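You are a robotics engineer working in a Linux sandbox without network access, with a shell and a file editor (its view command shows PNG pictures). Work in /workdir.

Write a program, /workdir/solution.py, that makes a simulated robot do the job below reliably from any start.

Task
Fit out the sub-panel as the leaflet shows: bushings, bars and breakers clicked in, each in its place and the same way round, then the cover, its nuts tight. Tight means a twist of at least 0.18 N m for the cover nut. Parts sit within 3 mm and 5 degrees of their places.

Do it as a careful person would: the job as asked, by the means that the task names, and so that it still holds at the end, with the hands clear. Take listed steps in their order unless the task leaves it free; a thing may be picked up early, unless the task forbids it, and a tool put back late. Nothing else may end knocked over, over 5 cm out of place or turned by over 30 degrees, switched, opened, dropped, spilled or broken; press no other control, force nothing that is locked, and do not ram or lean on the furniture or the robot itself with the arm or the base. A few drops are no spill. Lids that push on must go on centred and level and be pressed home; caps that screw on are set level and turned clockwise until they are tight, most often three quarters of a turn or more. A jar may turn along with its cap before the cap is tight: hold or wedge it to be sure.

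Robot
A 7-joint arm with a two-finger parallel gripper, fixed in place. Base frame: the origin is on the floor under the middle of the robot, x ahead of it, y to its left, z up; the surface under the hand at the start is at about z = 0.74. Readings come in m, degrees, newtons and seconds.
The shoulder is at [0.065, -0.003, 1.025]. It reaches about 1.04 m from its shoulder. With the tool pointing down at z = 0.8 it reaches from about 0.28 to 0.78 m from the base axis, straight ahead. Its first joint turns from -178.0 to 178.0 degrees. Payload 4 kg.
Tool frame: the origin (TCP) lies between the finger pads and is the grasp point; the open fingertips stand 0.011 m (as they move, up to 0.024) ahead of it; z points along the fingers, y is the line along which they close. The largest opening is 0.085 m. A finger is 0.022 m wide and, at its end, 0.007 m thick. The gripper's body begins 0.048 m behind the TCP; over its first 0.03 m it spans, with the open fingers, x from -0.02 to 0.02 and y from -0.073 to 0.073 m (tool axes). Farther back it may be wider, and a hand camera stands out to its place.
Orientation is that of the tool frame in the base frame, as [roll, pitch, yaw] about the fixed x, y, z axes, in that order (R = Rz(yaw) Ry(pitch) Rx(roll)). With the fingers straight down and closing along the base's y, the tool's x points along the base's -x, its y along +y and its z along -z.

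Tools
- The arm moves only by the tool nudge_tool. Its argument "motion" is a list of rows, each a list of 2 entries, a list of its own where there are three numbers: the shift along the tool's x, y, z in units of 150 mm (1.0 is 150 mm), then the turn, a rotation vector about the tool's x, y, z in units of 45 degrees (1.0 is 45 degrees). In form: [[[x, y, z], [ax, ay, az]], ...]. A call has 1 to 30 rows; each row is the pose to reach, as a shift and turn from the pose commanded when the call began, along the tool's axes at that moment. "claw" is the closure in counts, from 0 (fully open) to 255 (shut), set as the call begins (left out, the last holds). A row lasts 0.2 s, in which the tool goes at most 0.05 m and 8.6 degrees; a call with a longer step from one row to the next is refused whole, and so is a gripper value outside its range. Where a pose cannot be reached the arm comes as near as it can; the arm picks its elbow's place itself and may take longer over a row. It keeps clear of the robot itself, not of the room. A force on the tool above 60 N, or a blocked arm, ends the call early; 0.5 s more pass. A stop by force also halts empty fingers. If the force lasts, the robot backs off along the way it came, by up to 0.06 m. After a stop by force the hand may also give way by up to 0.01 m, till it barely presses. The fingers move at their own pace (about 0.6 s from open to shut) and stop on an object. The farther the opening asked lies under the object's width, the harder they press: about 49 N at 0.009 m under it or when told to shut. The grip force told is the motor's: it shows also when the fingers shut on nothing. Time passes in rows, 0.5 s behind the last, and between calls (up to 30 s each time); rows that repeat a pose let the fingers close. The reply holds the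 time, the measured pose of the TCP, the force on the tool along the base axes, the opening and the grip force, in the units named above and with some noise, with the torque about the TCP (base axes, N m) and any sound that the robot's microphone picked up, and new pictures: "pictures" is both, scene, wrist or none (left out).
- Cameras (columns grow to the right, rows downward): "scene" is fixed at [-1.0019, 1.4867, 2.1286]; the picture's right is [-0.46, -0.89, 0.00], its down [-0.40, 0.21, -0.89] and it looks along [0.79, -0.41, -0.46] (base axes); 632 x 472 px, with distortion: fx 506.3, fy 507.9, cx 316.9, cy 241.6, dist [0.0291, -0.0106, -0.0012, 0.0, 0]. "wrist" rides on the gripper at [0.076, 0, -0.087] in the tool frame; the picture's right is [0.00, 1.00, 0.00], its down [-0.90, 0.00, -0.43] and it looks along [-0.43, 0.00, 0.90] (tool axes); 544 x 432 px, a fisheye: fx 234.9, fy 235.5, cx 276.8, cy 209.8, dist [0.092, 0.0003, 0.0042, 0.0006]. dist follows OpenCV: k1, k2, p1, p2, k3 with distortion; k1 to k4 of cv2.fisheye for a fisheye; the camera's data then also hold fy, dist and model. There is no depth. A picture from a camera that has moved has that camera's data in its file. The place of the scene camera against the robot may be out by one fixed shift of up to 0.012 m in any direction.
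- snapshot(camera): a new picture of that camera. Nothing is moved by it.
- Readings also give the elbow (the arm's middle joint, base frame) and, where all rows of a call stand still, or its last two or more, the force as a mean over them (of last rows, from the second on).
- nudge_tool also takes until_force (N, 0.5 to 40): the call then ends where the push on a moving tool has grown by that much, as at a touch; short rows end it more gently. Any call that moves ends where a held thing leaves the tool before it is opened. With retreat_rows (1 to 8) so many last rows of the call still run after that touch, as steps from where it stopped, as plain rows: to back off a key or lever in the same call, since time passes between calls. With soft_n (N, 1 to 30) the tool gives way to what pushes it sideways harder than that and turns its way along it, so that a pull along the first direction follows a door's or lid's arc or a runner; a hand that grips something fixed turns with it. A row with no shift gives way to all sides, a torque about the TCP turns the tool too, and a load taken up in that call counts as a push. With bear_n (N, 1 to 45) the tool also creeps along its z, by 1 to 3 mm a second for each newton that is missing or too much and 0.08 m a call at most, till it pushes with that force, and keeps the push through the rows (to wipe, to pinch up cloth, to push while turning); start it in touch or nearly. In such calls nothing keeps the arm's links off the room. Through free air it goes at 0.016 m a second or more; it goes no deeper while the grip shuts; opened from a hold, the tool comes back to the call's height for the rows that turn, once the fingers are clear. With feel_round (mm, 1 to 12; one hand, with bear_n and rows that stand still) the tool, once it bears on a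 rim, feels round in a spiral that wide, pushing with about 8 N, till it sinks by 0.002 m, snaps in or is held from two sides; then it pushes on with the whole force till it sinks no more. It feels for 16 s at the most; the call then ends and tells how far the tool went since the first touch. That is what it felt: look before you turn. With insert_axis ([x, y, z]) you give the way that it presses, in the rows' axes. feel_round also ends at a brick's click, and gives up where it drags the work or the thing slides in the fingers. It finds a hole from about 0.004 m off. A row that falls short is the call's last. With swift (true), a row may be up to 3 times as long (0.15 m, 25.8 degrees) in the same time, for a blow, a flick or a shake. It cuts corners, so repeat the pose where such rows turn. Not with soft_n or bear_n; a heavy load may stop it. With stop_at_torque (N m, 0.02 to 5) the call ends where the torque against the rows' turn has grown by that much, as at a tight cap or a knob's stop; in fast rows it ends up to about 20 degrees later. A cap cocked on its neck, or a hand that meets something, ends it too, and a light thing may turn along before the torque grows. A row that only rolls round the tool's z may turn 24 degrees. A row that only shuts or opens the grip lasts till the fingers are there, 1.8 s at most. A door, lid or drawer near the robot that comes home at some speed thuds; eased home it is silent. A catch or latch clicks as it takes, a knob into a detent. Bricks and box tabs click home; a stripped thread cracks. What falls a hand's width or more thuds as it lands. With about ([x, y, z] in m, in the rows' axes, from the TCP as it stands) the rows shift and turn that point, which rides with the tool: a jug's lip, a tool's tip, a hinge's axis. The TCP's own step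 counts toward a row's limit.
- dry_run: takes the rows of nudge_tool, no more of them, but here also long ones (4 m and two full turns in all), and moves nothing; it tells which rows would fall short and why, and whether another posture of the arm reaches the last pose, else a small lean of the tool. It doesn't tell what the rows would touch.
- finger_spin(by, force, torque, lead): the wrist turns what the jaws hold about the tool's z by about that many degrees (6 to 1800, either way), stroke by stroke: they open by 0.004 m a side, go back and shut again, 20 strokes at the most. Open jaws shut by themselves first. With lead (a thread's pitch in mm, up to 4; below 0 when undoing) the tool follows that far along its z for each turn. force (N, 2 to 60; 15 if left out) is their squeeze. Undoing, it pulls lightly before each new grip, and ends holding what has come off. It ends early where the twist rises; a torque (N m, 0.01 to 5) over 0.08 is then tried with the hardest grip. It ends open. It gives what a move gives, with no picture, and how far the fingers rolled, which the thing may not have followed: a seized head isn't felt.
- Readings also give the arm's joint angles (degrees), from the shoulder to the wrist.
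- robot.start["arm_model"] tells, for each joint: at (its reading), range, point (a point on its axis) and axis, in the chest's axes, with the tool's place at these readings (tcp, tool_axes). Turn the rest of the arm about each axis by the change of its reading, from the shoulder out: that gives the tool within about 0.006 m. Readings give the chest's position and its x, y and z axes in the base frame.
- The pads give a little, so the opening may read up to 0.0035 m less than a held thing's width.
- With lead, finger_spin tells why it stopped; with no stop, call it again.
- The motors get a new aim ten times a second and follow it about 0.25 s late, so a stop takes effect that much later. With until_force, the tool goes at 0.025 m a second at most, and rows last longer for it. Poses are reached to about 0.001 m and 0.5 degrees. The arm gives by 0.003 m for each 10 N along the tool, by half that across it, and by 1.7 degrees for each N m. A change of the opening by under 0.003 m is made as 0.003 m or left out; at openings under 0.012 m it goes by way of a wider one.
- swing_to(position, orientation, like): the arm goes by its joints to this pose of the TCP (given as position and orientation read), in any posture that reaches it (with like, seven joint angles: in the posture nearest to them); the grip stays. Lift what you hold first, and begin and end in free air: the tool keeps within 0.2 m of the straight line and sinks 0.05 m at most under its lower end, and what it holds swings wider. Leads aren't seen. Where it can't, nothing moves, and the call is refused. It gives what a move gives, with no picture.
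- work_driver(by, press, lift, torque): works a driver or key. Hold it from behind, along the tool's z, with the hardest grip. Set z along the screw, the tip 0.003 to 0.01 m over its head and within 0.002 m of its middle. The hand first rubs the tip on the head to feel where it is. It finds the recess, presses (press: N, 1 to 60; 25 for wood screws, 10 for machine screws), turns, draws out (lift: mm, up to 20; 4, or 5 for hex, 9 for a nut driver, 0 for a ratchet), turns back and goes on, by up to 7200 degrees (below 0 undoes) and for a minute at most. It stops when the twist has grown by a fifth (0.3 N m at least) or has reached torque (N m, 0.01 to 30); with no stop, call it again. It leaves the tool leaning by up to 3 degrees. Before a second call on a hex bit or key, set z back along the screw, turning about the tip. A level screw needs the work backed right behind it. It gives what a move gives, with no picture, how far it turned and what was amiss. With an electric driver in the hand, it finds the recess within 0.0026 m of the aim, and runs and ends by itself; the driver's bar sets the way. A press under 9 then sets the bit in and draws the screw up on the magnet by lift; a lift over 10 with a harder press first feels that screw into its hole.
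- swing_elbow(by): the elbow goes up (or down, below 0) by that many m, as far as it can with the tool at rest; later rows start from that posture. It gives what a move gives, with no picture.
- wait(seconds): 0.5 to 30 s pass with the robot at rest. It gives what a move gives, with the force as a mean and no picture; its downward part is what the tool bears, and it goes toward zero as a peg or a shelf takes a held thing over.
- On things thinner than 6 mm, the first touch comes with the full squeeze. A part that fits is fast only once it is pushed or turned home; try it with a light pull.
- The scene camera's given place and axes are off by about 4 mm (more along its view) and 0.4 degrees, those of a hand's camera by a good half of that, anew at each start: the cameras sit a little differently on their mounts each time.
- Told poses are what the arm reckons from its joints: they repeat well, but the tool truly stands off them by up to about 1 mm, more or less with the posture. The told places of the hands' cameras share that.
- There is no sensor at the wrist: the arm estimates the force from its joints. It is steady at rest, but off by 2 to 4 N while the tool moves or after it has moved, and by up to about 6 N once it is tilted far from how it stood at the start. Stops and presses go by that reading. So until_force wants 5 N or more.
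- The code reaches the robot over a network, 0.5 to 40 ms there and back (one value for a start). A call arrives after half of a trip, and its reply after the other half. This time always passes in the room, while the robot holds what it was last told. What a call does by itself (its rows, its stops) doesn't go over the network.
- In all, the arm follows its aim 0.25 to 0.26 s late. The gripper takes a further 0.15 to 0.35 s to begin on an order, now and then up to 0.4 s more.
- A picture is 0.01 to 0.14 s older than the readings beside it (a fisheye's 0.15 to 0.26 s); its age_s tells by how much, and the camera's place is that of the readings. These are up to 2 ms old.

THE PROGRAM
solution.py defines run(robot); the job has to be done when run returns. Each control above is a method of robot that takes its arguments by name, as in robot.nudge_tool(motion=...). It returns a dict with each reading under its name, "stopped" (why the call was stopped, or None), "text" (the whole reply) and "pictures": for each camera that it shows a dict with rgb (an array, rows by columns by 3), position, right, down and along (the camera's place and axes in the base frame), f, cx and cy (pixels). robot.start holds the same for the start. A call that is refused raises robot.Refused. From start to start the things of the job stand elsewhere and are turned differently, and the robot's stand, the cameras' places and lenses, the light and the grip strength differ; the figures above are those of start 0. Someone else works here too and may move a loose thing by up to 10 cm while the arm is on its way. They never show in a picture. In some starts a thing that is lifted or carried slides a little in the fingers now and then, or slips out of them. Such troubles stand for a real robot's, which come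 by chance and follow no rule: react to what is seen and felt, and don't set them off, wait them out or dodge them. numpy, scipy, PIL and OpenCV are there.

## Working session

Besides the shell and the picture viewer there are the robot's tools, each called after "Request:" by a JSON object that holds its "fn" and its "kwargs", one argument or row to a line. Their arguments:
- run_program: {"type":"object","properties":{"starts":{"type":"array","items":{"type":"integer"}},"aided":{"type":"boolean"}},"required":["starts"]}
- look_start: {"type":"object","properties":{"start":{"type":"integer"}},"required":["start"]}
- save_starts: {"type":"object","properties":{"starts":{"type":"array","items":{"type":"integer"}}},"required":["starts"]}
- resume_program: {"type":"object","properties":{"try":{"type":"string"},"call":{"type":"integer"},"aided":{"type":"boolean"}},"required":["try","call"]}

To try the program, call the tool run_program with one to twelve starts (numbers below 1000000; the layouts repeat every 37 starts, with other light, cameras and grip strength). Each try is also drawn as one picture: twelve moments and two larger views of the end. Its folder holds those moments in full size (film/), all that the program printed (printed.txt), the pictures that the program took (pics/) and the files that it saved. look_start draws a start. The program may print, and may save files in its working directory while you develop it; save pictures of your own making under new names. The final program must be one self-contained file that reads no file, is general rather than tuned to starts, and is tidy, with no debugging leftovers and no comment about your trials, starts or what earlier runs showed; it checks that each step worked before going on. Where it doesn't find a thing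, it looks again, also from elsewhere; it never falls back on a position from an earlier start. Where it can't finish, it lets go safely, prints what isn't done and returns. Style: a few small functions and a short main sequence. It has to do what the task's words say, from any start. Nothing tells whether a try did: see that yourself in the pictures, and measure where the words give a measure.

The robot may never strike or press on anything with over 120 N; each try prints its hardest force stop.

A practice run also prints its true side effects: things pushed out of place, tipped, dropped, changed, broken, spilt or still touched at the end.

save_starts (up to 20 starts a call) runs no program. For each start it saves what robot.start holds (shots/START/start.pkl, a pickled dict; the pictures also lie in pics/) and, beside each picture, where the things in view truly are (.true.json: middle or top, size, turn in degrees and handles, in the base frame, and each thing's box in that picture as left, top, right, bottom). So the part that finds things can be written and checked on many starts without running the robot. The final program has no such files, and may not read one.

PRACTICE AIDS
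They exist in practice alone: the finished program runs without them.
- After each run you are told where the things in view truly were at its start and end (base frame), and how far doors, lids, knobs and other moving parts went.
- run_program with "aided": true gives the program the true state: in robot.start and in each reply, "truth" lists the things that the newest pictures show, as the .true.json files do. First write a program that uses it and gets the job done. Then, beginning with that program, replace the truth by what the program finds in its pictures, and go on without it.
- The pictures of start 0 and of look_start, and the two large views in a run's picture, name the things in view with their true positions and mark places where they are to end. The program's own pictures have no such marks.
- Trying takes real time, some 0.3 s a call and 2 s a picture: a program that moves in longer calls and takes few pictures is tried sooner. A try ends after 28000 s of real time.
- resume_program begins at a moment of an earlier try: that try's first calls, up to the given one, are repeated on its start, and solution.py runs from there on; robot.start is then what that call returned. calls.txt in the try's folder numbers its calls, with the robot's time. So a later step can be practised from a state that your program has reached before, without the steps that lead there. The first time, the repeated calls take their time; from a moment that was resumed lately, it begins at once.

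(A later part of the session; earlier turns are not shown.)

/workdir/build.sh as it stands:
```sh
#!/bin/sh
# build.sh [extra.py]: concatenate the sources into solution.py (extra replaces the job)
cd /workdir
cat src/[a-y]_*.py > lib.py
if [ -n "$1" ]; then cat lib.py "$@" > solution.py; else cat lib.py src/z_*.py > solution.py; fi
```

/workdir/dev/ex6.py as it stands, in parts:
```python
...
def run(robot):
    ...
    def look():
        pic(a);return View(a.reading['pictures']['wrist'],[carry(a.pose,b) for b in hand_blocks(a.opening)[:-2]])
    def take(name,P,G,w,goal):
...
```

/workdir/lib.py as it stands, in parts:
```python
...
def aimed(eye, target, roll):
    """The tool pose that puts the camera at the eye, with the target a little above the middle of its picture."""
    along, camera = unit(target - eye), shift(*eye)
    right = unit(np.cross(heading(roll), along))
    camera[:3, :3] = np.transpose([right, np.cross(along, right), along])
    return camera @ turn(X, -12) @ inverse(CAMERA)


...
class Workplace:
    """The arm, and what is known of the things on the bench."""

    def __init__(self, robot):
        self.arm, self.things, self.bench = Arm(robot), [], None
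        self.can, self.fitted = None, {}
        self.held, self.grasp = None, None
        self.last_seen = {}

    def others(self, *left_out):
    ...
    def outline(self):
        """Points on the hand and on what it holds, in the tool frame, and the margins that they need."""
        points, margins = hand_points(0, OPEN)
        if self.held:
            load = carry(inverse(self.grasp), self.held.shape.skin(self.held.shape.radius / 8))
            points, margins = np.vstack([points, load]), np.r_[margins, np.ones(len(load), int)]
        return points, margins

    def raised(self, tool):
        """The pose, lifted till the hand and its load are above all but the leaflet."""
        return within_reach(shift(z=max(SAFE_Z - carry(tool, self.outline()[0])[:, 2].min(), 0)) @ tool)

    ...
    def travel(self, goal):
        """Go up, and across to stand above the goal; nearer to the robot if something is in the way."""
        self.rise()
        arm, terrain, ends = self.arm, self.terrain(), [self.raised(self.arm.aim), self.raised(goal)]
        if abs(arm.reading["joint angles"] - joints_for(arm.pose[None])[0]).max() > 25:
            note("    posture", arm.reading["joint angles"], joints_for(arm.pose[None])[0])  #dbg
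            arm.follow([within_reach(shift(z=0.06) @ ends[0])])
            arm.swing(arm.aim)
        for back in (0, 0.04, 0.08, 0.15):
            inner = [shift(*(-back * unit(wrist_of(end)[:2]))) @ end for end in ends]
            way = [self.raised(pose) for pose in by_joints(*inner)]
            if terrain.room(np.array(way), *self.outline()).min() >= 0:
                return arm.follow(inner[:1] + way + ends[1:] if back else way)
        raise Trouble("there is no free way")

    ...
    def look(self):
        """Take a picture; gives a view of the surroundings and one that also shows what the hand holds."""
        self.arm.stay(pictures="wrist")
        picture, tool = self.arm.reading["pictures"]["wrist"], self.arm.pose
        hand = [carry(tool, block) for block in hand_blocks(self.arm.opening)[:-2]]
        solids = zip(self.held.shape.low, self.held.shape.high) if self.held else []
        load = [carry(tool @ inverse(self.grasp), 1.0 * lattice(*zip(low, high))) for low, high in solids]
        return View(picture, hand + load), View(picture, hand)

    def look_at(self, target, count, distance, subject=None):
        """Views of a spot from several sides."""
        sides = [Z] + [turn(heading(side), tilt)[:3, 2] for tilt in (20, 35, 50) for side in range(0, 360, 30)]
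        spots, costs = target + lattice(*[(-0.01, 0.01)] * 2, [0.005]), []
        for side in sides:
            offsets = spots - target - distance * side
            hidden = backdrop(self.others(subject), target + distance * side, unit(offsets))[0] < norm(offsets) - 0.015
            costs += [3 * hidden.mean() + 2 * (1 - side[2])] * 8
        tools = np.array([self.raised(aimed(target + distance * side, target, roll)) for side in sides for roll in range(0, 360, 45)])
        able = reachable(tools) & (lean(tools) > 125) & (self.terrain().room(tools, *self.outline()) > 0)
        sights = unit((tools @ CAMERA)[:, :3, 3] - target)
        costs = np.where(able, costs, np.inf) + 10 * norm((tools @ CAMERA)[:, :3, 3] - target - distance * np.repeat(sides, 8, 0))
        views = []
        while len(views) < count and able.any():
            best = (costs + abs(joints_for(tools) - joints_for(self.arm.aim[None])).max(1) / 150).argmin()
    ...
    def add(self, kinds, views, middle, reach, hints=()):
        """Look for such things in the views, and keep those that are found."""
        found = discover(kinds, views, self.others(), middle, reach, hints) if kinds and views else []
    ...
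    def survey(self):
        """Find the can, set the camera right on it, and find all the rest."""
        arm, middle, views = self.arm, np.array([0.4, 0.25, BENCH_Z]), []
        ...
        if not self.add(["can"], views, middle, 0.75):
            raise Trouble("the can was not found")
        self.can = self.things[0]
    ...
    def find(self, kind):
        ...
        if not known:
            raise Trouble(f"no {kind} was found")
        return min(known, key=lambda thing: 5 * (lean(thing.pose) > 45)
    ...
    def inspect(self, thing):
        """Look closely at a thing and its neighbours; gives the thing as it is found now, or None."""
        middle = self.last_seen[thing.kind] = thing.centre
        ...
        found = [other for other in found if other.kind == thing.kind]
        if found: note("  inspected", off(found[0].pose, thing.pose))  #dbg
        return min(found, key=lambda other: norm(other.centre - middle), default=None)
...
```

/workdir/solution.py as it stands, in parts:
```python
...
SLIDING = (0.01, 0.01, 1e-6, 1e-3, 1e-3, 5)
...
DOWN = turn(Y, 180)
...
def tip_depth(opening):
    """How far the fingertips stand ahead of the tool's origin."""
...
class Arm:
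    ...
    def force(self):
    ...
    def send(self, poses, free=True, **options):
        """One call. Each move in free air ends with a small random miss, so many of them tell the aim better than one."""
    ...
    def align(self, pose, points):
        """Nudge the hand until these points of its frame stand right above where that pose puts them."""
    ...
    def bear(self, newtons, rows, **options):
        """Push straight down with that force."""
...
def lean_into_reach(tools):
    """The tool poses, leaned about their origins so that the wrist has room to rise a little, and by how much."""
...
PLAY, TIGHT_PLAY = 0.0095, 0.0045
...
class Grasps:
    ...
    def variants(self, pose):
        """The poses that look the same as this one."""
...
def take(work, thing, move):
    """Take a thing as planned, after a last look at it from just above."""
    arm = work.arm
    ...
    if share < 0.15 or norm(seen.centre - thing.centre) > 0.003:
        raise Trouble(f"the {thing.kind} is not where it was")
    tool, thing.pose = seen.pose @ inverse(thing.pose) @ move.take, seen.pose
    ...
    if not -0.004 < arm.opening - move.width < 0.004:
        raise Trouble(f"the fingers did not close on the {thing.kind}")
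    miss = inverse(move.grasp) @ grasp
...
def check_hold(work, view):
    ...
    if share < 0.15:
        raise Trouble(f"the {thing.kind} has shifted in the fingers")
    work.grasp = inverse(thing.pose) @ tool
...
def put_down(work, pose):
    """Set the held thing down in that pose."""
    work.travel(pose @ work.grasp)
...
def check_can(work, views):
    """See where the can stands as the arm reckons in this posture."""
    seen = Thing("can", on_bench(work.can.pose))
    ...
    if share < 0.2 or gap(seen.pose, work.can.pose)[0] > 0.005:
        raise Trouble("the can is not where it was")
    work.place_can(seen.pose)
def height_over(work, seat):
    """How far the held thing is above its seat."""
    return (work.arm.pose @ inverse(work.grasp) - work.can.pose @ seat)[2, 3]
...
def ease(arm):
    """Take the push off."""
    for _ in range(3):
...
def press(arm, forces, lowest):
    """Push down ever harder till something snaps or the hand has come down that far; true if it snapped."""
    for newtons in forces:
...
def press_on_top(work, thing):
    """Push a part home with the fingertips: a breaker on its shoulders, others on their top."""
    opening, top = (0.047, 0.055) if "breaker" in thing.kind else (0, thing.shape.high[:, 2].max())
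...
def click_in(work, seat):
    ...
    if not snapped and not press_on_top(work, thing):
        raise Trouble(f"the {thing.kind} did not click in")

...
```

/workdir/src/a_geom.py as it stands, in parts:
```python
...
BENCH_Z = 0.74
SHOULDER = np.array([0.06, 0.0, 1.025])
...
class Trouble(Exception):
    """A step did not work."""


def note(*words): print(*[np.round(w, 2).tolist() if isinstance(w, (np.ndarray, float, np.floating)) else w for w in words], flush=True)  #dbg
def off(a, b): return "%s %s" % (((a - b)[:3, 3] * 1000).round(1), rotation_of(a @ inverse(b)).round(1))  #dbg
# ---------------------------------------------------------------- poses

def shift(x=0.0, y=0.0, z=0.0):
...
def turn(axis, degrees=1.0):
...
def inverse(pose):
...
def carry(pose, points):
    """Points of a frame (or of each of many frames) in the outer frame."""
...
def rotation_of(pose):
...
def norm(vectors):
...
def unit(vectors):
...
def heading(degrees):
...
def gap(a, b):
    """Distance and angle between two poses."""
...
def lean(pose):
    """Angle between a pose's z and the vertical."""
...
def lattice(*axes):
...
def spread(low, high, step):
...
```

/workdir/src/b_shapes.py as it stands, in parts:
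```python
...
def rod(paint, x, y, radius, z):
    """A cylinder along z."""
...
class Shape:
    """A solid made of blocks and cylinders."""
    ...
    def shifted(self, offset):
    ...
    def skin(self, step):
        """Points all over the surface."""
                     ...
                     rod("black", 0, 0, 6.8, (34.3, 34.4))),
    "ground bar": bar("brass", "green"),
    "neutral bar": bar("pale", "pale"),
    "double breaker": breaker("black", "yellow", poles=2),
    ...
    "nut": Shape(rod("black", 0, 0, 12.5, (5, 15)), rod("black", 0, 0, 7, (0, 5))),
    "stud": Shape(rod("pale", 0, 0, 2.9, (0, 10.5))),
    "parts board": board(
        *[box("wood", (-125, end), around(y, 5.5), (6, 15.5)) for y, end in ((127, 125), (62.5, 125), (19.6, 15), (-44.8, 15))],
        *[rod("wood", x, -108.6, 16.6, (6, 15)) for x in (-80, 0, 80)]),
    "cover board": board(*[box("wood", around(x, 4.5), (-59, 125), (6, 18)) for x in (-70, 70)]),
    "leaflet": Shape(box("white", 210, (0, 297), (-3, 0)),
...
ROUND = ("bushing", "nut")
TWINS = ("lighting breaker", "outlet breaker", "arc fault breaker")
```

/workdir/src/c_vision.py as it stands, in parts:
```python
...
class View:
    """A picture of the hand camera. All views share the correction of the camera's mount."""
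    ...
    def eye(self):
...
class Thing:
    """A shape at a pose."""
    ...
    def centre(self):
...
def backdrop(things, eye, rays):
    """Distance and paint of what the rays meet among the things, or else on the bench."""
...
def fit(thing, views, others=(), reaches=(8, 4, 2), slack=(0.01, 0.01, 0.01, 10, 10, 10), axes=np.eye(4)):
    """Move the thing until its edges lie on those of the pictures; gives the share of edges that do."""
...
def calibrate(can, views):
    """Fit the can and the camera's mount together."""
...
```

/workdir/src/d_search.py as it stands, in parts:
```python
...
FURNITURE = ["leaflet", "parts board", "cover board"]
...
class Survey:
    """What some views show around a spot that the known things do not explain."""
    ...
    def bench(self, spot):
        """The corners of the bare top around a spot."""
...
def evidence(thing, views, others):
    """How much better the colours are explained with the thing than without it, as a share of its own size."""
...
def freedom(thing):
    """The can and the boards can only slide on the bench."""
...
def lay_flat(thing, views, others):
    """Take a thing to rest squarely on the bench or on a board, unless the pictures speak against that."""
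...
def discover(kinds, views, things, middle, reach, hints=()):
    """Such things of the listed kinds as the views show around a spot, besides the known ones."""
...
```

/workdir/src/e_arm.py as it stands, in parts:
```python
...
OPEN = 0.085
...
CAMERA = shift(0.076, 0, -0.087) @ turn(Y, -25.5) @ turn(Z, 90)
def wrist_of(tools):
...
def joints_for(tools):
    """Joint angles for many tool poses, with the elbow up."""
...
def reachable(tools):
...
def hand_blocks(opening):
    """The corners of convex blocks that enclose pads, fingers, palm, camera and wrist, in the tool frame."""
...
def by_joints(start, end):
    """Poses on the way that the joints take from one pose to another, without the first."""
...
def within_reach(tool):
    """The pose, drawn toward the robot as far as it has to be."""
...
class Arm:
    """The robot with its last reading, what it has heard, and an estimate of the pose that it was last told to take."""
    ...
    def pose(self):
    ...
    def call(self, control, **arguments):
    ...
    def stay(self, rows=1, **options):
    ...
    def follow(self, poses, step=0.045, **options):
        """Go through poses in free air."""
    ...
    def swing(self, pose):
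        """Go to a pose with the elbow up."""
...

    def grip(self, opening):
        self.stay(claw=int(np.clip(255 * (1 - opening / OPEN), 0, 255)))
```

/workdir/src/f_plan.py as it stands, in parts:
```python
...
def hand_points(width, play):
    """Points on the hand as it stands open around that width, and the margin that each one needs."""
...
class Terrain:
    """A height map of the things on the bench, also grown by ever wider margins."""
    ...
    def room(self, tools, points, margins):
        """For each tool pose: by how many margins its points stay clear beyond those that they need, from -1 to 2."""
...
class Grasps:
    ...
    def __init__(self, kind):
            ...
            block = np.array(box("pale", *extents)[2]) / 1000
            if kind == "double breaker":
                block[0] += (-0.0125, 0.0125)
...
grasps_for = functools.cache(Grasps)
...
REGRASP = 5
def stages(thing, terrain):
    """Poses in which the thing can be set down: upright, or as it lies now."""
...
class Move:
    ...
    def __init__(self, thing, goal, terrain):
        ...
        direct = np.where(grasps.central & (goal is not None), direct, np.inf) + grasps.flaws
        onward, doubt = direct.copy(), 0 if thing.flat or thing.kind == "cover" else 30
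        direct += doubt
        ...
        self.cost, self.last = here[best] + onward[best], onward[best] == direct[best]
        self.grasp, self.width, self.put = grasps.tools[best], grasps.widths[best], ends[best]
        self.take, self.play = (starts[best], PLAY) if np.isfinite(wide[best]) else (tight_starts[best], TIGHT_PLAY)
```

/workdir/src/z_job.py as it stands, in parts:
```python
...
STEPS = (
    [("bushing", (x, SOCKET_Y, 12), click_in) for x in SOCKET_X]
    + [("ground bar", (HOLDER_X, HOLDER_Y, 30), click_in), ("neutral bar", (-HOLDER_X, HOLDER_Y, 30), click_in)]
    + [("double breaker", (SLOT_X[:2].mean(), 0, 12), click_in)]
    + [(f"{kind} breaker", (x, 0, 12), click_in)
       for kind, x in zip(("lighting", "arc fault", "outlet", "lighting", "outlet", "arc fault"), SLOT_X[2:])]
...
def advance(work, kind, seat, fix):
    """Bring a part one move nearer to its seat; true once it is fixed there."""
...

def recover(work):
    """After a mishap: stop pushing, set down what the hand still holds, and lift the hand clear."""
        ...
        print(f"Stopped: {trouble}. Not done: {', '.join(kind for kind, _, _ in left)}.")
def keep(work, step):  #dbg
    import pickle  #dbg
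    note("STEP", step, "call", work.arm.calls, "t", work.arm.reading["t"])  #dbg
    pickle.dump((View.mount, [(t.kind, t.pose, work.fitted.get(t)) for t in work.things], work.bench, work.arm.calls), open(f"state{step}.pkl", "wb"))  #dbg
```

```bash
cd /workdir && python3 - <<'EOF'
s=open('src/f_plan.py').read()
a=s.index('        onward, doubt = direct.copy()');b=s.index('        self.grasp, self.width, self.put')
s=s[:a]+'''        straight, staged = direct + (0 if thing.flat or thing.kind == "cover" else 30), np.full(len(here), np.inf)
        if np.isfinite(here).any() and (here + straight).min() >= REGRASP + direct.min() and (stops := stages(thing, terrain)):
            there, places = map(np.array, zip(*[grasps.costs(pose, terrain) for pose in stops]))
            for _ in range(2):
                onward = REGRASP + (there + np.minimum(direct, staged)).min(1, keepdims=True)
                via = there + grasps.flaws + (0 if goal is None else onward)
                staged = via.min(0)
            ends[staged < straight] = places[via.argmin(0), np.arange(len(here))][staged < straight]
        total = here + np.minimum(straight, staged)
        best = total.argmin()
        self.cost, self.last = total[best], straight[best] <= staged[best]
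'''+s[b:]
open('src/f_plan.py','w').write(s)
EOF
cat > src/g_world.py <<'EOF'


# ---------------------------------------------------------------- moving about and looking

SAFE_Z = BENCH_Z + 0.105
HOVER = shift(z=0.03)
BREAKERS = ["double breaker"] + 2 * list(TWINS)
SMALL_PARTS = ["ground bar", "neutral bar"] + 3 * ["bushing"]
NUTS = 4 * ["nut"]


def aimed(eye, target, roll):
    """The tool pose that puts the camera at the eye, with the target a little above the middle of its picture."""
    along, camera = unit(target - eye), shift(*eye)
    right = unit(np.cross(heading(roll), along))
    camera[:3, :3] = np.transpose([right, np.cross(along, right), along])
    return camera @ turn(X, -12) @ inverse(CAMERA)


def on_bench(pose):
    return shift(*pose[:2, 3], BENCH_Z) @ turn(Z, np.degrees(np.arctan2(pose[1, 0], pose[0, 0])))


class Workplace:
    """The arm, and what is known of the things on the bench."""

    def __init__(self, robot):
        self.arm, self.things, self.bench = Arm(robot), [], None
        self.can, self.fitted = None, {}
        self.held, self.grasp, self.width = None, None, 0
        self.last_seen = {}
        View.mount = np.eye(4)

    def others(self, *left_out):
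        return [thing for thing in self.things if thing not in left_out and thing is not self.held]

    def loose(self):
        return [thing for thing in self.others(self.can, *self.fitted) if thing.kind not in FURNITURE]

    def missing(self, kinds):
        return list((Counter(kinds) - Counter(thing.kind for thing in self.things)).elements())

    def terrain(self, *left_out):
        return Terrain(self.others(*left_out), self.bench)

    def place_can(self, pose):
        self.can.pose = pose
        for thing, seat in self.fitted.items():
            thing.pose = pose @ seat

    def panel(self):
        """The can with all that is fitted in it, as one thing."""
        solids = [solid for thing, seat in self.fitted.items() for solid in thing.shape.shifted(seat[:3, 3])]
        return Thing("can", on_bench(self.can.pose), Shape(*self.can.shape.solids, *solids))

    def in_can(self, thing):
        return (abs(carry(inverse(self.can.pose), thing.centre[None])[0, :2]) < (0.125, 0.11)).all()

    # ---- moving

    def outline(self):
        """Points on the hand and on what it holds, in the tool frame, and the margins that they need."""
        points, margins = hand_points(0, OPEN)
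        if self.held:
            load = carry(inverse(self.grasp), self.held.shape.skin(self.held.shape.radius / 8))
            points, margins = np.vstack([points, load]), np.r_[margins, np.ones(len(load), int)]
        return points, margins

    def raised(self, tool):
        """The pose, lifted till the hand and its load are above all but the leaflet."""
        return within_reach(shift(z=max(SAFE_Z - carry(tool, self.outline()[0])[:, 2].min(), 0)) @ tool)

    def rise(self):
        start = self.arm.aim
        height = self.raised(start)[2, 3] - start[2, 3]
        if height > 0.002:
            self.arm.follow([within_reach(shift(z=z) @ start) for z in spread(0, height, 0.015)[1:]])

    def travel(self, goal):
        """Go up, and across to stand above the goal; nearer to the robot if something is in the way."""
        self.rise()
        self.arm.straighten()
        terrain, ends = self.terrain(), [self.raised(self.arm.aim), self.raised(goal)]
        for back in (0, 0.04, 0.08, 0.15):
            inner = [shift(*(-back * unit(wrist_of(end)[:2]))) @ end for end in ends]
            way = [self.raised(pose) for pose in by_joints(*inner)]
            if terrain.room(np.array(way), *self.outline()).min() >= 0:
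                return self.arm.follow(inner[:1] + way + ends[1:] if back else way)
        raise Trouble("there is no free way")

    def sink(self, goal, slack=0.0025):
        if self.arm.sink(goal) > slack:
            raise Trouble("the hand met something on its way down")

    # ---- looking

    def look(self):
        """Take a picture; gives a view of the surroundings and one that also shows what the hand holds."""
        self.arm.stay(pictures="wrist")
        picture, tool = self.arm.reading["pictures"]["wrist"], self.arm.pose
        hand = [carry(tool, block) for block in hand_blocks(self.arm.opening)[:-2]]
        solids = zip(self.held.shape.low, self.held.shape.high) if self.held else []
        load = [carry(tool @ inverse(self.grasp), 1.0 * lattice(*zip(low, high))) for low, high in solids]
        return View(picture, hand + load), View(picture, hand)

    def look_at(self, target, count, distance, subject=None):
        """Views of a spot from several sides."""
        sides = [Z] + [turn(heading(side), tilt)[:3, 2] for tilt in (20, 35, 50) for side in range(0, 360, 30)]
        spots, costs = target + lattice(*[(-0.01, 0.01)] * 2, [0.005]), []
        for side in sides:
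            offsets = spots - target - distance * side
            hidden = backdrop(self.others(subject), target + distance * side, unit(offsets))[0] < norm(offsets) - 0.015
            costs += [3 * hidden.mean() + 2 * (1 - side[2])] * 8
        tools = np.array([self.raised(aimed(target + distance * side, target, roll)) for side in sides for roll in range(0, 360, 45)])
        able = reachable(tools) & (lean(tools) > 125) & (self.terrain().room(tools, *self.outline()) > 0)
        sights = unit((tools @ CAMERA)[:, :3, 3] - target)
        costs = np.where(able, costs, np.inf) + 10 * norm((tools @ CAMERA)[:, :3, 3] - target - distance * np.repeat(sides, 8, 0))
        views = []
        while len(views) < count and able.any():
            best = (costs + abs(joints_for(tools) - joints_for(self.arm.aim[None])).max(1) / 150).argmin()
            self.travel(tools[best])
            views.append(self.look()[0])
            costs += 2.5 * np.maximum(1 - norm(sights - sights[best]) / 0.8, 0)
            costs += 0.5 * np.maximum(tools[:, :3, 0] @ tools[best, :3, 0], 0)
        return views

    def add(self, kinds, views, middle, reach, hints=()):
        """Look for such things in the views, and keep those that are found."""
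        found = discover(kinds, views, self.others(), middle, reach, hints) if kinds and views else []
        self.things += found
        for thing in found:
            if not freedom(thing) and thing.kind != "leaflet":
                lay_flat(thing, views, self.others(thing))
            note("  found", thing.kind, thing.centre * 1000, "lean", lean(thing.pose), thing.flat, "share", fit(Thing(thing.kind, thing.pose), views, self.others(thing), (2,)), "gain", np.divide(*evidence(thing, views, self.others(thing))))  #dbg
        return found

    def survey(self):
        """Find the can, set the camera right on it, and find all the rest."""
        arm, middle, views = self.arm, np.array([0.4, 0.25, BENCH_Z]), []
        arm.follow([shift(z=max(1.12 - arm.pose[2, 3], 0)) @ arm.pose])
        for side in (85, 50, 15, -20, -45):
            arm.swing(aimed(SHOULDER + 0.54 * heading(side) + 0.195 * Z, SHOULDER + 0.66 * heading(side) - 0.285 * Z, side + 180))
            views.append(self.look()[0])
        if not self.add(["can"], views, middle, 0.75):
            raise Trouble("the can was not found")
        self.can = self.things[0]
        self.add(["leaflet"], views, middle, 0.75)
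        share = calibrate(self.can, self.look_at(self.can.centre, 6, 0.22, self.can))
        note("mount", off(View.mount, np.eye(4)), share, self.can.pose[:3, 3] * 1000)  #dbg
        self.add(["cover"], views, middle, 0.75)
        parts = np.median([thing.centre for thing in discover(BREAKERS, views, self.things, middle, 0.75)], 0)
        close = self.look_at(parts, 7, 0.29)
        for kinds in (BREAKERS, SMALL_PARTS):
            self.add(kinds, close, parts, 0.33)
        self.add(["parts board"], views + close, parts, 0.33)
        cover = self.find("cover").centre
        close = self.look_at(cover - 0.08 * unit(cover - SHOULDER), 3, 0.3)
        self.add(["cover board"], views + close, cover, 0.4)
        self.add(NUTS, close, cover, 0.35)
        self.bench = Survey(views, self.things, middle, 0.75, 0.007).bench(self.can.centre)

    def find(self, kind):
        """The handiest loose thing of that kind. Any that are not accounted for are first looked for all over the bench."""
        group = next((kinds for kinds in (BREAKERS, SMALL_PARTS, NUTS) if kind in kinds), [kind])
        areas = [self.last_seen.get(kind)] + [thing.centre for thing in self.things if thing.kind in ("parts board", "can", "cover board")]
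        for middle in areas:
            if middle is not None and kind in self.missing(group):
                note("  search", kind, middle * 1000)  #dbg
                self.add(self.missing(group), self.look_at(middle, 5, 0.27), middle, 0.33)
        known = [thing for thing in self.loose() if thing.kind == kind]
        if not known:
            raise Trouble(f"no {kind} was found")
        return known[0] if len(known) == 1 else min(known, key=lambda thing: (
            not self.in_can(thing), 5 * (lean(thing.pose) > 45) + grasps_for(kind).costs(thing.pose, self.terrain(thing), leeway=14)[0].min()))

    def inspect(self, thing):
        """Look closely at a thing and its neighbours; gives the thing as it is found now, or None."""
        middle = self.last_seen[thing.kind] = thing.centre
        views = self.look_at(middle, 2, max(0.2, 1.5 * thing.shape.radius), thing)
        gone = [thing]
        for other in self.loose():
            if other is not thing and norm(other.centre - middle) < 0.17:
                gain, size = evidence(other, views, self.others(other))
                if gain < 0.05 * size and size > other.shape.radius ** 2:
                    note("  gone", other.kind, gain / size)  #dbg
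                    gone.append(other)
        self.things = [other for other in self.things if other not in gone]
        found = self.add([other.kind for other in gone], views, middle, 0.12 + thing.shape.radius + 0.1 * (len(gone) > 1), [thing])
        found = [other for other in found if other.kind == thing.kind]
        if found: note("  inspected", off(found[0].pose, thing.pose))  #dbg
        return min(found, key=lambda other: norm(other.centre - middle), default=None)
EOF
python3 - <<'EOF'
s=open('/workdir/src/e_arm.py').read()
s=s.replace('''    def grip(self, opening):''','''    def straighten(self):
        """Bring the elbow back up if it has strayed."""
        def strayed():
            return abs(self.reading["joint angles"] - joints_for(self.pose[None])[0]).max() > 20
        if strayed():
            before = self.reading["joint angles"]  #dbg
            self.call(self.robot.swing_elbow, by=0.3)
            note("    elbow", before, self.reading["joint angles"], joints_for(self.pose[None])[0], off(self.pose, self.aim))  #dbg
            self.aim, self.trust = self.pose, 1
        if strayed():
            self.follow([within_reach(shift(z=0.06) @ self.aim)])
            self.swing(self.aim)

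    def grip(self, opening):''')
open('/workdir/src/e_arm.py','w').write(s)
EOF
cat dev/ex6.py | head -120
```

```text
NUTS=[(.4134,.3518),(.407,.3986),(.428,.2822),(.3958,.4573)]
def run(robot):
    a=Arm(robot);can=np.load('/workdir/tmp/can6.npy');View.mount=np.load('/workdir/tmp/mount6b.npy')
    a.move(up(a.pose,1.05));a.swing(shift(.45,.15,1.0)@turn(Z,180)@DOWN)
    def look():
        pic(a);return View(a.reading['pictures']['wrist'],[carry(a.pose,b) for b in hand_blocks(a.opening)[:-2]])
    def take(name,P,G,w,goal):
        Gs=[G,G@turn(Z,180)] if lean(G)>170 else [G];G=min(Gs,key=lambda g:abs(joints_for(np.array([P@g,goal@g]))[:,6]).max())
        a.grip(w+.014)
        hop(a,shift(z=.03)@P@G)
        t=Thing(name,P);print(fit(t,[look()],reaches=(12,6,3,2),slack=(.005,.005,1e-5,1e-3,1e-3,2)),(t.pose-P)[:3,3]*1000);P=t.pose
        a.move(P@G,.015);print(name,err(a,P@G))
        held=inverse(P)@a.pose;held[:3,3]-=held[:3,1]*(held[:3,1]@(held-G)[:3,3])
        a.grip(0);a.move(shift(z=.04)@a.aim);say(a,'lifted')
        return held
    def hover(T):
        hop(a,T)
        for k in range(8):
            if norm((a.pose-T)[:2,3])<.0003: break
            a.move(T@shift(z=.0005*(k%2)))
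        print('hover',k,err(a,T))
    goal=can@shift(z=.07)
    held=take('cover',shift(.5567,.4663,.758)@turn(Z,32.4),shift(0,-.045,.0035+.0243)@DOWN,.008,goal)
    hover(shift(z=.02)@goal@held)
    a.stay(12,bear_n=6);say(a,'down');print('   err',err(a,goal@held));tail(a)
    a.stay(6,bear_n=1);a.grip(.02);lift(a,.12)
    t=Thing('cover',goal);print(fit(t,[look()],slack=(.005,.005,1e-5,1e-3,1e-3,2)),(t.pose-goal)[:3,3]*1000)
    def spin(**kw):
        a.reading=robot.finger_spin(**kw);a.aim=a.pose;a.trust=0;say(a,'spin');print('   err',err(a,goal@held))
    for i,(xy,stud) in enumerate(zip(NUTS,STUDS)):
        goal=t.pose@shift(stud[0]/1000,stud[1]/1000,.002)@turn(Z,80)
        held=take('nut',shift(*xy,.746)@turn(Z,10),shift(z=.004+.0239)@DOWN if i<3 else shift(z=.0065)@turn(Y,-25)@shift(z=.0239)@DOWN,.025,goal)
        if i==3: pass
        hop(a,shift((0,.0012,-.002,0)[i],0,.016)@goal@held)
        axis=held[:3,:3].T@-Z
        a.stay(10,bear_n=7,insert_axis=axis.tolist());say(a,'down');print('   err',err(a,goal@held))
        if (a.pose-goal@held)[2,3]>.0078:
            a.stay(4,bear_n=10,feel_round=3,insert_axis=axis.tolist());say(a,'feel');print('   err',err(a,goal@held))
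        centre=(a.pose@inverse(held));centre[:3,:3]=goal[:3,:3];centre[2,3]=goal[2,3]
        a.stay(5,bear_n=3,insert_axis=axis.tolist())
        half=(112,112,0,40)[i]
        T=a.aim;c=shift(*centre[:3,3])
        a.send([c@turn(Z,-8*j)@inverse(c)@T for j in range(1,(half or 80)//8+1)],bear_n=5,insert_axis=axis.tolist());print('  first',err(a,goal@held))
        a.grip(.034);lift(a,.002)
        if i==2:
            a.move(centre@shift(z=.002)@held)
            for k in range(3):
                spin(by=1800,torque=.35,lead=1)
                if a.reading['stopped']: break
            tail(a);a.grip(0)
        for k in range(30 if i!=2 else 0):
            a.move(centre@shift(z=(k<3)*.002)@turn(Z,half)@held) if half<50 else a.send(between(a.aim,centre@shift(z=(k<3)*.002)@turn(Z,0)@held)+between(centre@shift(z=(k<3)*.002)@held,centre@shift(z=(k<3)*.002)@turn(Z,half)@held))
            a.grip(0)
            a.send([centre@shift(z=(k<3)*.002-j*8/360000)@turn(Z,half-8*j)@held for j in range(1,half//4+1)],stop_at_torque=.3);r=a.reading
            print('  turn',k,(a.pose-centre@held)[:3,3].round(4)*1000,r['force'],r['torque'][2],r['width'],(r['stopped'] or '')[:70],r.get('heard',''))
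            if r['stopped']: break
            a.grip(.034)
        a.stay(3);say(a,'still');T=a.aim
        for j in (1,2,3,4,6,8,12,16,24,32)[:(10 if i==0 else 5)]:
            a.move(c@turn(Z,-j)@inverse(c)@T,stop_at_torque=2);a.stay(3);r=a.reading;print('    more',j,r['torque'][2],rotation_of(a.pose@inverse(T))[2].round(1),r['width'],r.get('heard',''))
        pic(a);a.grip(.04);lift(a,.08);pic(a)
        a.swing(shift(.45,.15,1.0)@turn(Z,180)@DOWN)
```

```bash
cd /workdir && python3 - <<'EOF'
def sub(path, old, new):
    s=open(path).read()
    assert s.count(old)==1,(path,old,s.count(old))
    open(path,'w').write(s.replace(old,new))
sub('src/b_shapes.py','''    "stud": Shape(rod("pale", 0, 0, 2.9, (0, 10.5))),\n''','')
sub('src/a_geom.py','''    """A step did not work."""
''','''    """A step did not work."""


class CanMoved(Trouble):
    """The can is not where it was."""
''')
sub('src/g_world.py','''    def find(self, kind):''','''    def find_can(self):
        """Look for the can around the place where it was."""
        views, others, panel = self.look_at(self.can.centre, 4, 0.3, self.can), self.others(self.can, *self.fitted), self.panel()
        guesses = [panel] + Survey(views, others, panel.centre, 0.35, 0.01).guesses("can", np.eye(4), 2)
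        guesses = [Thing("can", on_bench(guess.pose) @ turn(Z, flip), panel.shape) for guess in guesses for flip in (0, 180)]
        shares = {guess: fit(guess, views, others, (8, 5, 3, 2), SLIDING) for guess in guesses if gap(guess.pose, panel.pose)[1] < 90}
        note("  find can", list(shares.values()))  #dbg
        if max(shares.values()) > 0.3:
            self.place_can(max(shares, key=shares.get).pose)

    def find(self, kind):''')
sub('src/g_world.py','''self.held, self.grasp, self.width = None, None, 0''','''self.held, self.grasp, self.width, self.origin = None, None, 0, None''')
EOF
cat > src/h_hands.py <<'EOF'


# ---------------------------------------------------------------- taking and putting

def take(work, thing, move):
    """Take a thing as planned, after a last look at it from just above."""
    arm = work.arm
    thing.pose = min(grasps_for(thing.kind).variants(thing.pose), key=lambda pose: gap(pose @ move.grasp, move.take)[1])
    work.travel(move.take)
    arm.grip(move.width + move.play)
    work.sink(HOVER @ move.take)
    seen = Thing(thing.kind, thing.pose)
    yaw_slack = 1e-3 if thing.kind in ROUND and lean(thing.pose) < 45 else 2
    share = fit(seen, work.look()[:1], work.others(thing), slack=(0.002, 0.002, 0.0002, 0.1, 0.1, yaw_slack))
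    note("  hover", share, off(seen.pose, thing.pose))  #dbg
    if share < 0.15 or norm(seen.centre - thing.centre) > 0.003:
        raise Trouble(f"the {thing.kind} is not where it was")
    tool, thing.pose = seen.pose @ inverse(thing.pose) @ move.take, seen.pose
    work.sink(tool)
    miss = inverse(thing.pose @ move.grasp) @ arm.pose
    arm.grip(0)
    note("  grip", arm.opening * 1000, move.width * 1000, off(arm.pose, tool))  #dbg
    if abs(arm.opening - move.width) > 0.004:
        raise Trouble(f"the fingers did not close on the {thing.kind}")
    work.grasp = move.grasp @ shift(miss[0, 3], 0, miss[2, 3]) @ turn(Y, rotation_of(miss)[1])
    work.held, work.width, work.origin = thing, move.width, thing.pose
    arm.follow([within_reach(HOVER @ arm.aim)], step=0.01)
    dump(work, work.look()[1], "lift")  #dbg


def dump(work, view, tag):  #dbg
    import pickle  #dbg
    picture = work.arm.reading["pictures"]["wrist"]  #dbg
    pickle.dump((tag, picture, View.mount, work.arm.pose, work.arm.opening, work.held.kind, work.grasp, work.held.flat, [(t.kind, t.pose) for t in work.others()]), open(f"hold{work.arm.calls:04}.pkl", "wb"))  #dbg
def check_hold(work, view):
    """See whether the thing sits in the fingers as it was taken, or else how it does."""
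    thing, tool = work.held, work.arm.pose
    dump(work, view, "check")  #dbg
    thing.pose = tool @ inverse(work.grasp)
    near, slid = Thing(thing.kind, thing.pose), Thing(thing.kind, thing.pose)
    share = fit(near, [view], work.others(), (2,), (0.0003, 0.0003, 0.0003, 0.2, 0.2, 0.2), tool)
    best = fit(slid, [view], work.others(), (12, 6, 3, 2), (0.003, 0.0003, 0.003, 0.4, 4, 0.4), tool)
    note("  hold", share, best, off(inverse(tool) @ slid.pose, inverse(work.grasp)))  #dbg
    if best < 0.15:
        raise Trouble(f"the {thing.kind} has shifted in the fingers")
    if best > 1.3 * share or not thing.flat or thing.kind == "cover":
        work.grasp = inverse(slid.pose) @ tool


def let_go(work):
    arm = work.arm
    work.held.pose = arm.pose @ inverse(work.grasp)
    arm.grip(work.width + PLAY)
    work.held = None


def put_down(work, pose):
    """Set the held thing down in that pose."""
    work.travel(pose @ work.grasp)
    check_hold(work, work.look()[1])
    work.sink(pose @ work.grasp, slack=0.005)
    note("  put", off(work.arm.pose @ inverse(work.grasp), pose), work.arm.force)  #dbg
    let_go(work)
    work.rise()


def set_aside(work):
    """Set the held thing on a free spot, or else back where it came from."""
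    thing, terrain = work.held, work.terrain()
    poses = np.array(stages(thing, terrain) * (thing.kind != "cover") + [work.origin])
    tools = poses @ work.grasp
    room = terrain.room(tools, *hand_points(work.width, PLAY))
    costs = np.where(reachable(tools) & (room >= 0), (180 - lean(tools)) / 40 - room, 10)
    costs[-1] = 9
    work.travel(tools[costs.argmin()])
    work.arm.sink(tools[costs.argmin()])
    let_go(work)


# ---------------------------------------------------------------- seating

# How far above its seat each sort of part first meets the rim of its place, and how far once it has entered.
ENTRY = {"bushing": (0.0095, 0.0022), "bar": (0.006, 0.0022), "breaker": (0.0095, 0.0022), "cover": (0.0125, 0), "nut": (0.0105, 0.006)}


def check_can(work, views):
    """See where the can stands as the arm reckons in this posture."""
    panel = work.panel()
    share = fit(panel, views, work.others(work.can, *work.fitted), slack=(0.002, 0.002, 0.001, 0.15, 0.15, 0.7))
    note("  can", share, off(panel.pose, work.can.pose))  #dbg
    if share < 0.2 or gap(panel.pose, work.can.pose)[0] > 0.005:
        raise CanMoved("the can is not where it was")
    work.place_can(panel.pose)


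def check_stud(work, views, seat):
    """The cover hides the can and has some play on it, so a nut goes by its own stud."""
    stud = Thing("stud", work.can.pose, Shape(rod("pale", *1000 * seat[:2, 3], 2.9, (72, 82.5))))
    share = fit(stud, views, work.others(work.can), (5, 3, 2), (0.002, 0.002, 1e-6, 1e-3, 1e-3, 1e-3))
    note("  stud", share, off(stud.pose, work.can.pose))  #dbg
    work.place_can(stud.pose)


def height_over(work, seat):
    """How far the held thing is above its seat."""
    return (work.arm.pose @ inverse(work.grasp) - work.can.pose @ seat)[2, 3]


def hover(work, seat):
    """Hold the thing just above the rim of its place."""
    arm, thing, views = work.arm, work.held, []
    above = shift(z=ENTRY[thing.kind.split()[-1]][0] + 0.003) @ seat
    aside = shift(x=0.007 * (thing.kind in TWINS))
    if thing.kind == "nut":
        aside = shift(*(-0.03 * unit((seat @ work.grasp)[:2, 0])), 0.025)
    work.travel(work.can.pose @ aside @ above @ work.grasp)
    for low in (False, True):
        if low:
            work.sink(work.can.pose @ aside @ above @ work.grasp)
        around, near = work.look()
        views.append(around)
        check_hold(work, near)
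        check_can(work, views)
    if thing.kind == "nut":
        check_stud(work, views, seat)
        arm.follow([within_reach(work.can.pose @ shift(z=0.01) @ above @ work.grasp)])
    arm.align(work.can.pose @ above @ work.grasp, carry(inverse(work.grasp), thing.shape.corners[::2]))
    note("  aligned", off(arm.pose @ inverse(work.grasp), work.can.pose @ seat))  #dbg


def enter(work, seat):
    """Let the held thing sink into its place, feeling round for it where it lands on the rim."""
    arm, (rim, entered) = work.arm, ENTRY[work.held.kind.split()[-1]]
    for _ in range(2):
        hover(work, seat)
        arm.sounds = ""
        arm.bear(8, 10)
        note("  entered", off(arm.pose @ inverse(work.grasp), work.can.pose @ seat), arm.force)  #dbg
        if height_over(work, seat) > (rim + entered) / 2:
            arm.bear(14, 6)
            note("  pushed", off(arm.pose @ inverse(work.grasp), work.can.pose @ seat), arm.force)  #dbg
        if height_over(work, seat) > (rim + entered) / 2:
            arm.bear(10, 4, feel_round=3)
            note("  felt", off(arm.pose @ inverse(work.grasp), work.can.pose @ seat), arm.force, arm.reading["text"][-200:])  #dbg
        if height_over(work, seat) < (rim + entered) / 2 or "snap" in arm.sounds:
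            return
        ease(arm)
    raise Trouble(f"the {work.held.kind} did not go into its place")


def ease(arm):
    """Take the push off."""
    for _ in range(3):
        arm.bear(2, 8)
        if arm.force[2] < 6:
            break


def press(arm, forces, lowest):
    """Push down ever harder till something snaps or the hand has come down that far; true if it snapped."""
    for newtons in forces:
        if "snap" in arm.sounds or arm.pose[2, 3] < lowest:
            break
        arm.bear(newtons, 10)
        note("  press", newtons, (arm.pose[2, 3] - lowest) * 1000, arm.force, arm.sounds)  #dbg
    ease(arm)
    return "snap" in arm.sounds


def press_on_top(work, thing):
    """Push a part home with the fingertips: a breaker on its shoulders, others on their top."""
    opening, top = (0.047, 0.055) if "breaker" in thing.kind else (0, thing.shape.high[:, 2].max())
    tools = thing.pose @ shift(z=top + 0.008 + tip_depth(opening)) @ np.array([DOWN, turn(Z, 180) @ DOWN])
    tools = lean_into_reach(tools)[0]
    tool = tools[abs(joints_for(tools)[:, 6]).argmin()]
    work.travel(tool)
    work.arm.grip(opening)
    work.sink(tool, slack=0.004)
    snapped = press(work.arm, (15, 30, 45, 45), tool[2, 3] - 0.016)
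    work.rise()
    return snapped


def accept(work, thing, seat):
    """Count a part as fitted if a picture shows it in its seat."""
    thing.pose, views = work.can.pose @ seat, work.look()[:1]
    gain, size = evidence(thing, views, work.others(thing))
    note("  accept", gain / size, size * 1e6)  #dbg
    work.fitted[thing] = seat


def click_in(work, seat):
    arm, thing = work.arm, work.held
    enter(work, seat)
    snapped = press(arm, (22, 32, 42), arm.pose[2, 3] - height_over(work, seat) - 0.003)
    note("  pressed", snapped, off(arm.pose @ inverse(work.grasp), work.can.pose @ seat), arm.force)  #dbg
    let_go(work)
    work.rise()
    thing.pose = work.can.pose @ seat
    if not snapped and not press_on_top(work, thing):
        raise Trouble(f"the {thing.kind} did not click in")
    accept(work, thing, seat)


def lay_on(work, seat):
    thing = work.held
    enter(work, seat)
    ease(work.arm)
    let_go(work)
    work.rise()
    accept(work, thing, seat)


# ---------------------------------------------------------------- nuts

PITCH, NUT_WIDTH, TWIST = 0.001, 0.026, 0.3


def stroke_about(stud, terrain):
    """Tool poses about a stud, clockwise and down with the thread: a long stroke with the hand as upright as may be."""
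    strokes = []
    for tilt in sorted(range(-35, 36, 5), key=abs):
        depth = (0.0085 - 0.011 * np.sin(np.radians(abs(tilt)))) / np.cos(np.radians(tilt))
        grasp = shift(z=0.012) @ turn(Y, tilt) @ DOWN @ shift(z=depth - tip_depth(NUT_WIDTH))
        tools = np.array([turn(Z, -yaw) @ grasp for yaw in range(0, 720, 8)])
        able = reachable(stud @ tools) & (terrain.room(stud @ tools, *hand_points(NUT_WIDTH, PLAY)) >= 0)
        for (part,) in ndimage.find_objects(ndimage.label(able)[0]):
            spare = max(part.stop - part.start - 30, 0) // 2
            strokes.append((min(part.stop - part.start, 16) - abs(tilt) / 3, tools[part][spare:spare + 30]))
    if not strokes:
        raise Trouble("the stud is out of reach")
    return np.array([shift(z=-PITCH * 8 * k / 360) @ tool for k, tool in enumerate(max(strokes, key=lambda s: s[0])[1])])


def tighten(work, nut, seat):
    """Turn a nut down its stud stroke by stroke, till it is seen to be down and twice resists at once."""
    arm, stud = work.arm, work.can.pose @ seat
    stroke = stroke_about(stud, work.terrain(nut))
    note("  stroke", len(stroke) * 8 - 8, "tilt", 180 - lean(stroke[0]), "r", norm(stud[:2, 3] - SHOULDER[:2]), "call", arm.calls)  #dbg
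    work.travel(stud @ stroke[0])
    work.sink(stud @ stroke[0])
    total, unseen, firm = 0, 360, 0
    while total < 4000:
        arm.grip(0)
        if abs(arm.opening - NUT_WIDTH) > 0.004:
            raise Trouble("the fingers did not close on the nut")
        arm.send(stud @ stroke[1:], free=False, stop_at_torque=TWIST)
        stopped, row = arm.reading["stopped"], np.argmin([gap(arm.pose, tool)[1] for tool in stud @ stroke])
        note("  turn", row * 8, arm.force, arm.reading["torque"][2], arm.opening * 1000, off(arm.pose, stud @ stroke[row]))  #dbg
        arm.grip(NUT_WIDTH + PLAY)
        total, unseen = total + 8 * max(row, 10), unseen + 8 * row
        views = work.look()[:1] if stopped or unseen > 600 else []
        arm.follow(list(stud @ stroke[row::-1]))
        if views:
            views += work.look()[:1]
            share = fit(nut, views, work.others(nut), (6, 3, 2), (0.001, 0.001, 0.002, 1e-3, 1e-3, 1e-3))
            note("  nut", share, off(nut.pose, stud))  #dbg
            stud[:2, 3], unseen = nut.pose[:2, 3], 0
        firm = firm + 1 if stopped and (nut.pose - stud)[2, 3] < 0.0015 and (row < 5 or not firm) else 0
        if firm == 3:
            return
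    raise Trouble("the nut did not get tight")


def screw_on(work, seat):
    nut = work.held
    enter(work, seat)
    ease(work.arm)
    let_go(work)
    tighten(work, nut, seat)
    work.rise()
    accept(work, nut, seat)
EOF
python3 - <<'EOF'
s=open('/workdir/src/z_job.py').read()
a=s.index('def recover');b=s.index('def keep')
s=s[:a]+'''def recover(work, trouble):
    """After a mishap: stop pushing, set down what the hand still holds, and lift the hand clear."""
    arm = work.arm
    arm.stay(4)
    if arm.force[2] > 8:
        ease(arm)
    if work.held and arm.opening < work.width - 0.005:
        work.things.remove(work.held)
        work.last_seen[work.held.kind], work.held = np.r_[arm.pose[:2, 3], BENCH_Z], None
    if not work.held:
        arm.grip(max(arm.opening + 0.008, 0.02))
    work.rise()
    if isinstance(trouble, CanMoved):
        work.find_can()
    if work.held:
        set_aside(work)
        recover(work, trouble)


def do_step(work, kind, place, fix):
    trouble = None
    for _ in range(14):
        try:
            if trouble:
                recover(work, trouble)
                trouble = None
            if advance(work, kind, shift(*np.divide(place, 1000)), fix):
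                return
        except Trouble as error:
            print(f"{kind}: {error}")
            trouble = error
    raise Trouble(f"the {kind} could not be fitted")


def run(robot):
    work, left = Workplace(robot), list(STEPS)
    try:
        if "RESUME" in globals(): left = resume(work)  #dbg
        else:  #dbg
            work.survey()
        while left:
            keep(work, len(STEPS) - len(left))  #dbg
            do_step(work, *left[0])
            left.pop(0)
        note("DONE call", work.arm.calls, "t", work.arm.reading["t"])  #dbg
    except Trouble as trouble:
        print(f"Stopped: {trouble}. Not done: {', '.join(kind for kind, _, _ in left)}.")
'''+'''def keep(work, step):  #dbg
    import pickle  #dbg
    note("STEP", step, "call", work.arm.calls, "t", work.arm.reading["t"])  #dbg
    pickle.dump((View.mount, [(t.kind, t.pose, work.fitted.get(t)) for t in work.things], work.bench, work.arm.calls), open(f"state{step}.pkl", "wb"))  #dbg
def resume(work):  #dbg
    import pickle  #dbg
    View.mount, things, work.bench, work.arm.calls = pickle.load(open(RESUME[0], "rb"))  #dbg
    work.things = [Thing(k, p) for k, p, _ in things]  #dbg
    work.can = work.things[0]  #dbg
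    work.fitted = {t: s for t, (_, _, s) in zip(work.things, things) if s is not None}  #dbg
    return STEPS[RESUME[1]:]  #dbg
'''
open('/workdir/src/z_job.py','w').write(s)
EOF
cat > dev/resume.sh <<'EOF'
#!/bin/sh
# resume.sh runfolder step [extra.py]: build solution.py that resumes there; prints the call number
cd /workdir; ./build.sh
echo "RESUME = ('/workdir/runs/$1/state$2.pkl', $2)" >> solution.py
[ -n "$3" ] && cat "$3" >> solution.py
python3 -c "import pickle;print('call',pickle.load(open('/workdir/runs/$1/state$2.pkl','rb'))[3])"
EOF
chmod +x dev/resume.sh; ./build.sh; python3 -c "import solution"; python3 -m pyflakes solution.py 2>/dev/null | head
```

```text
(no output)
```

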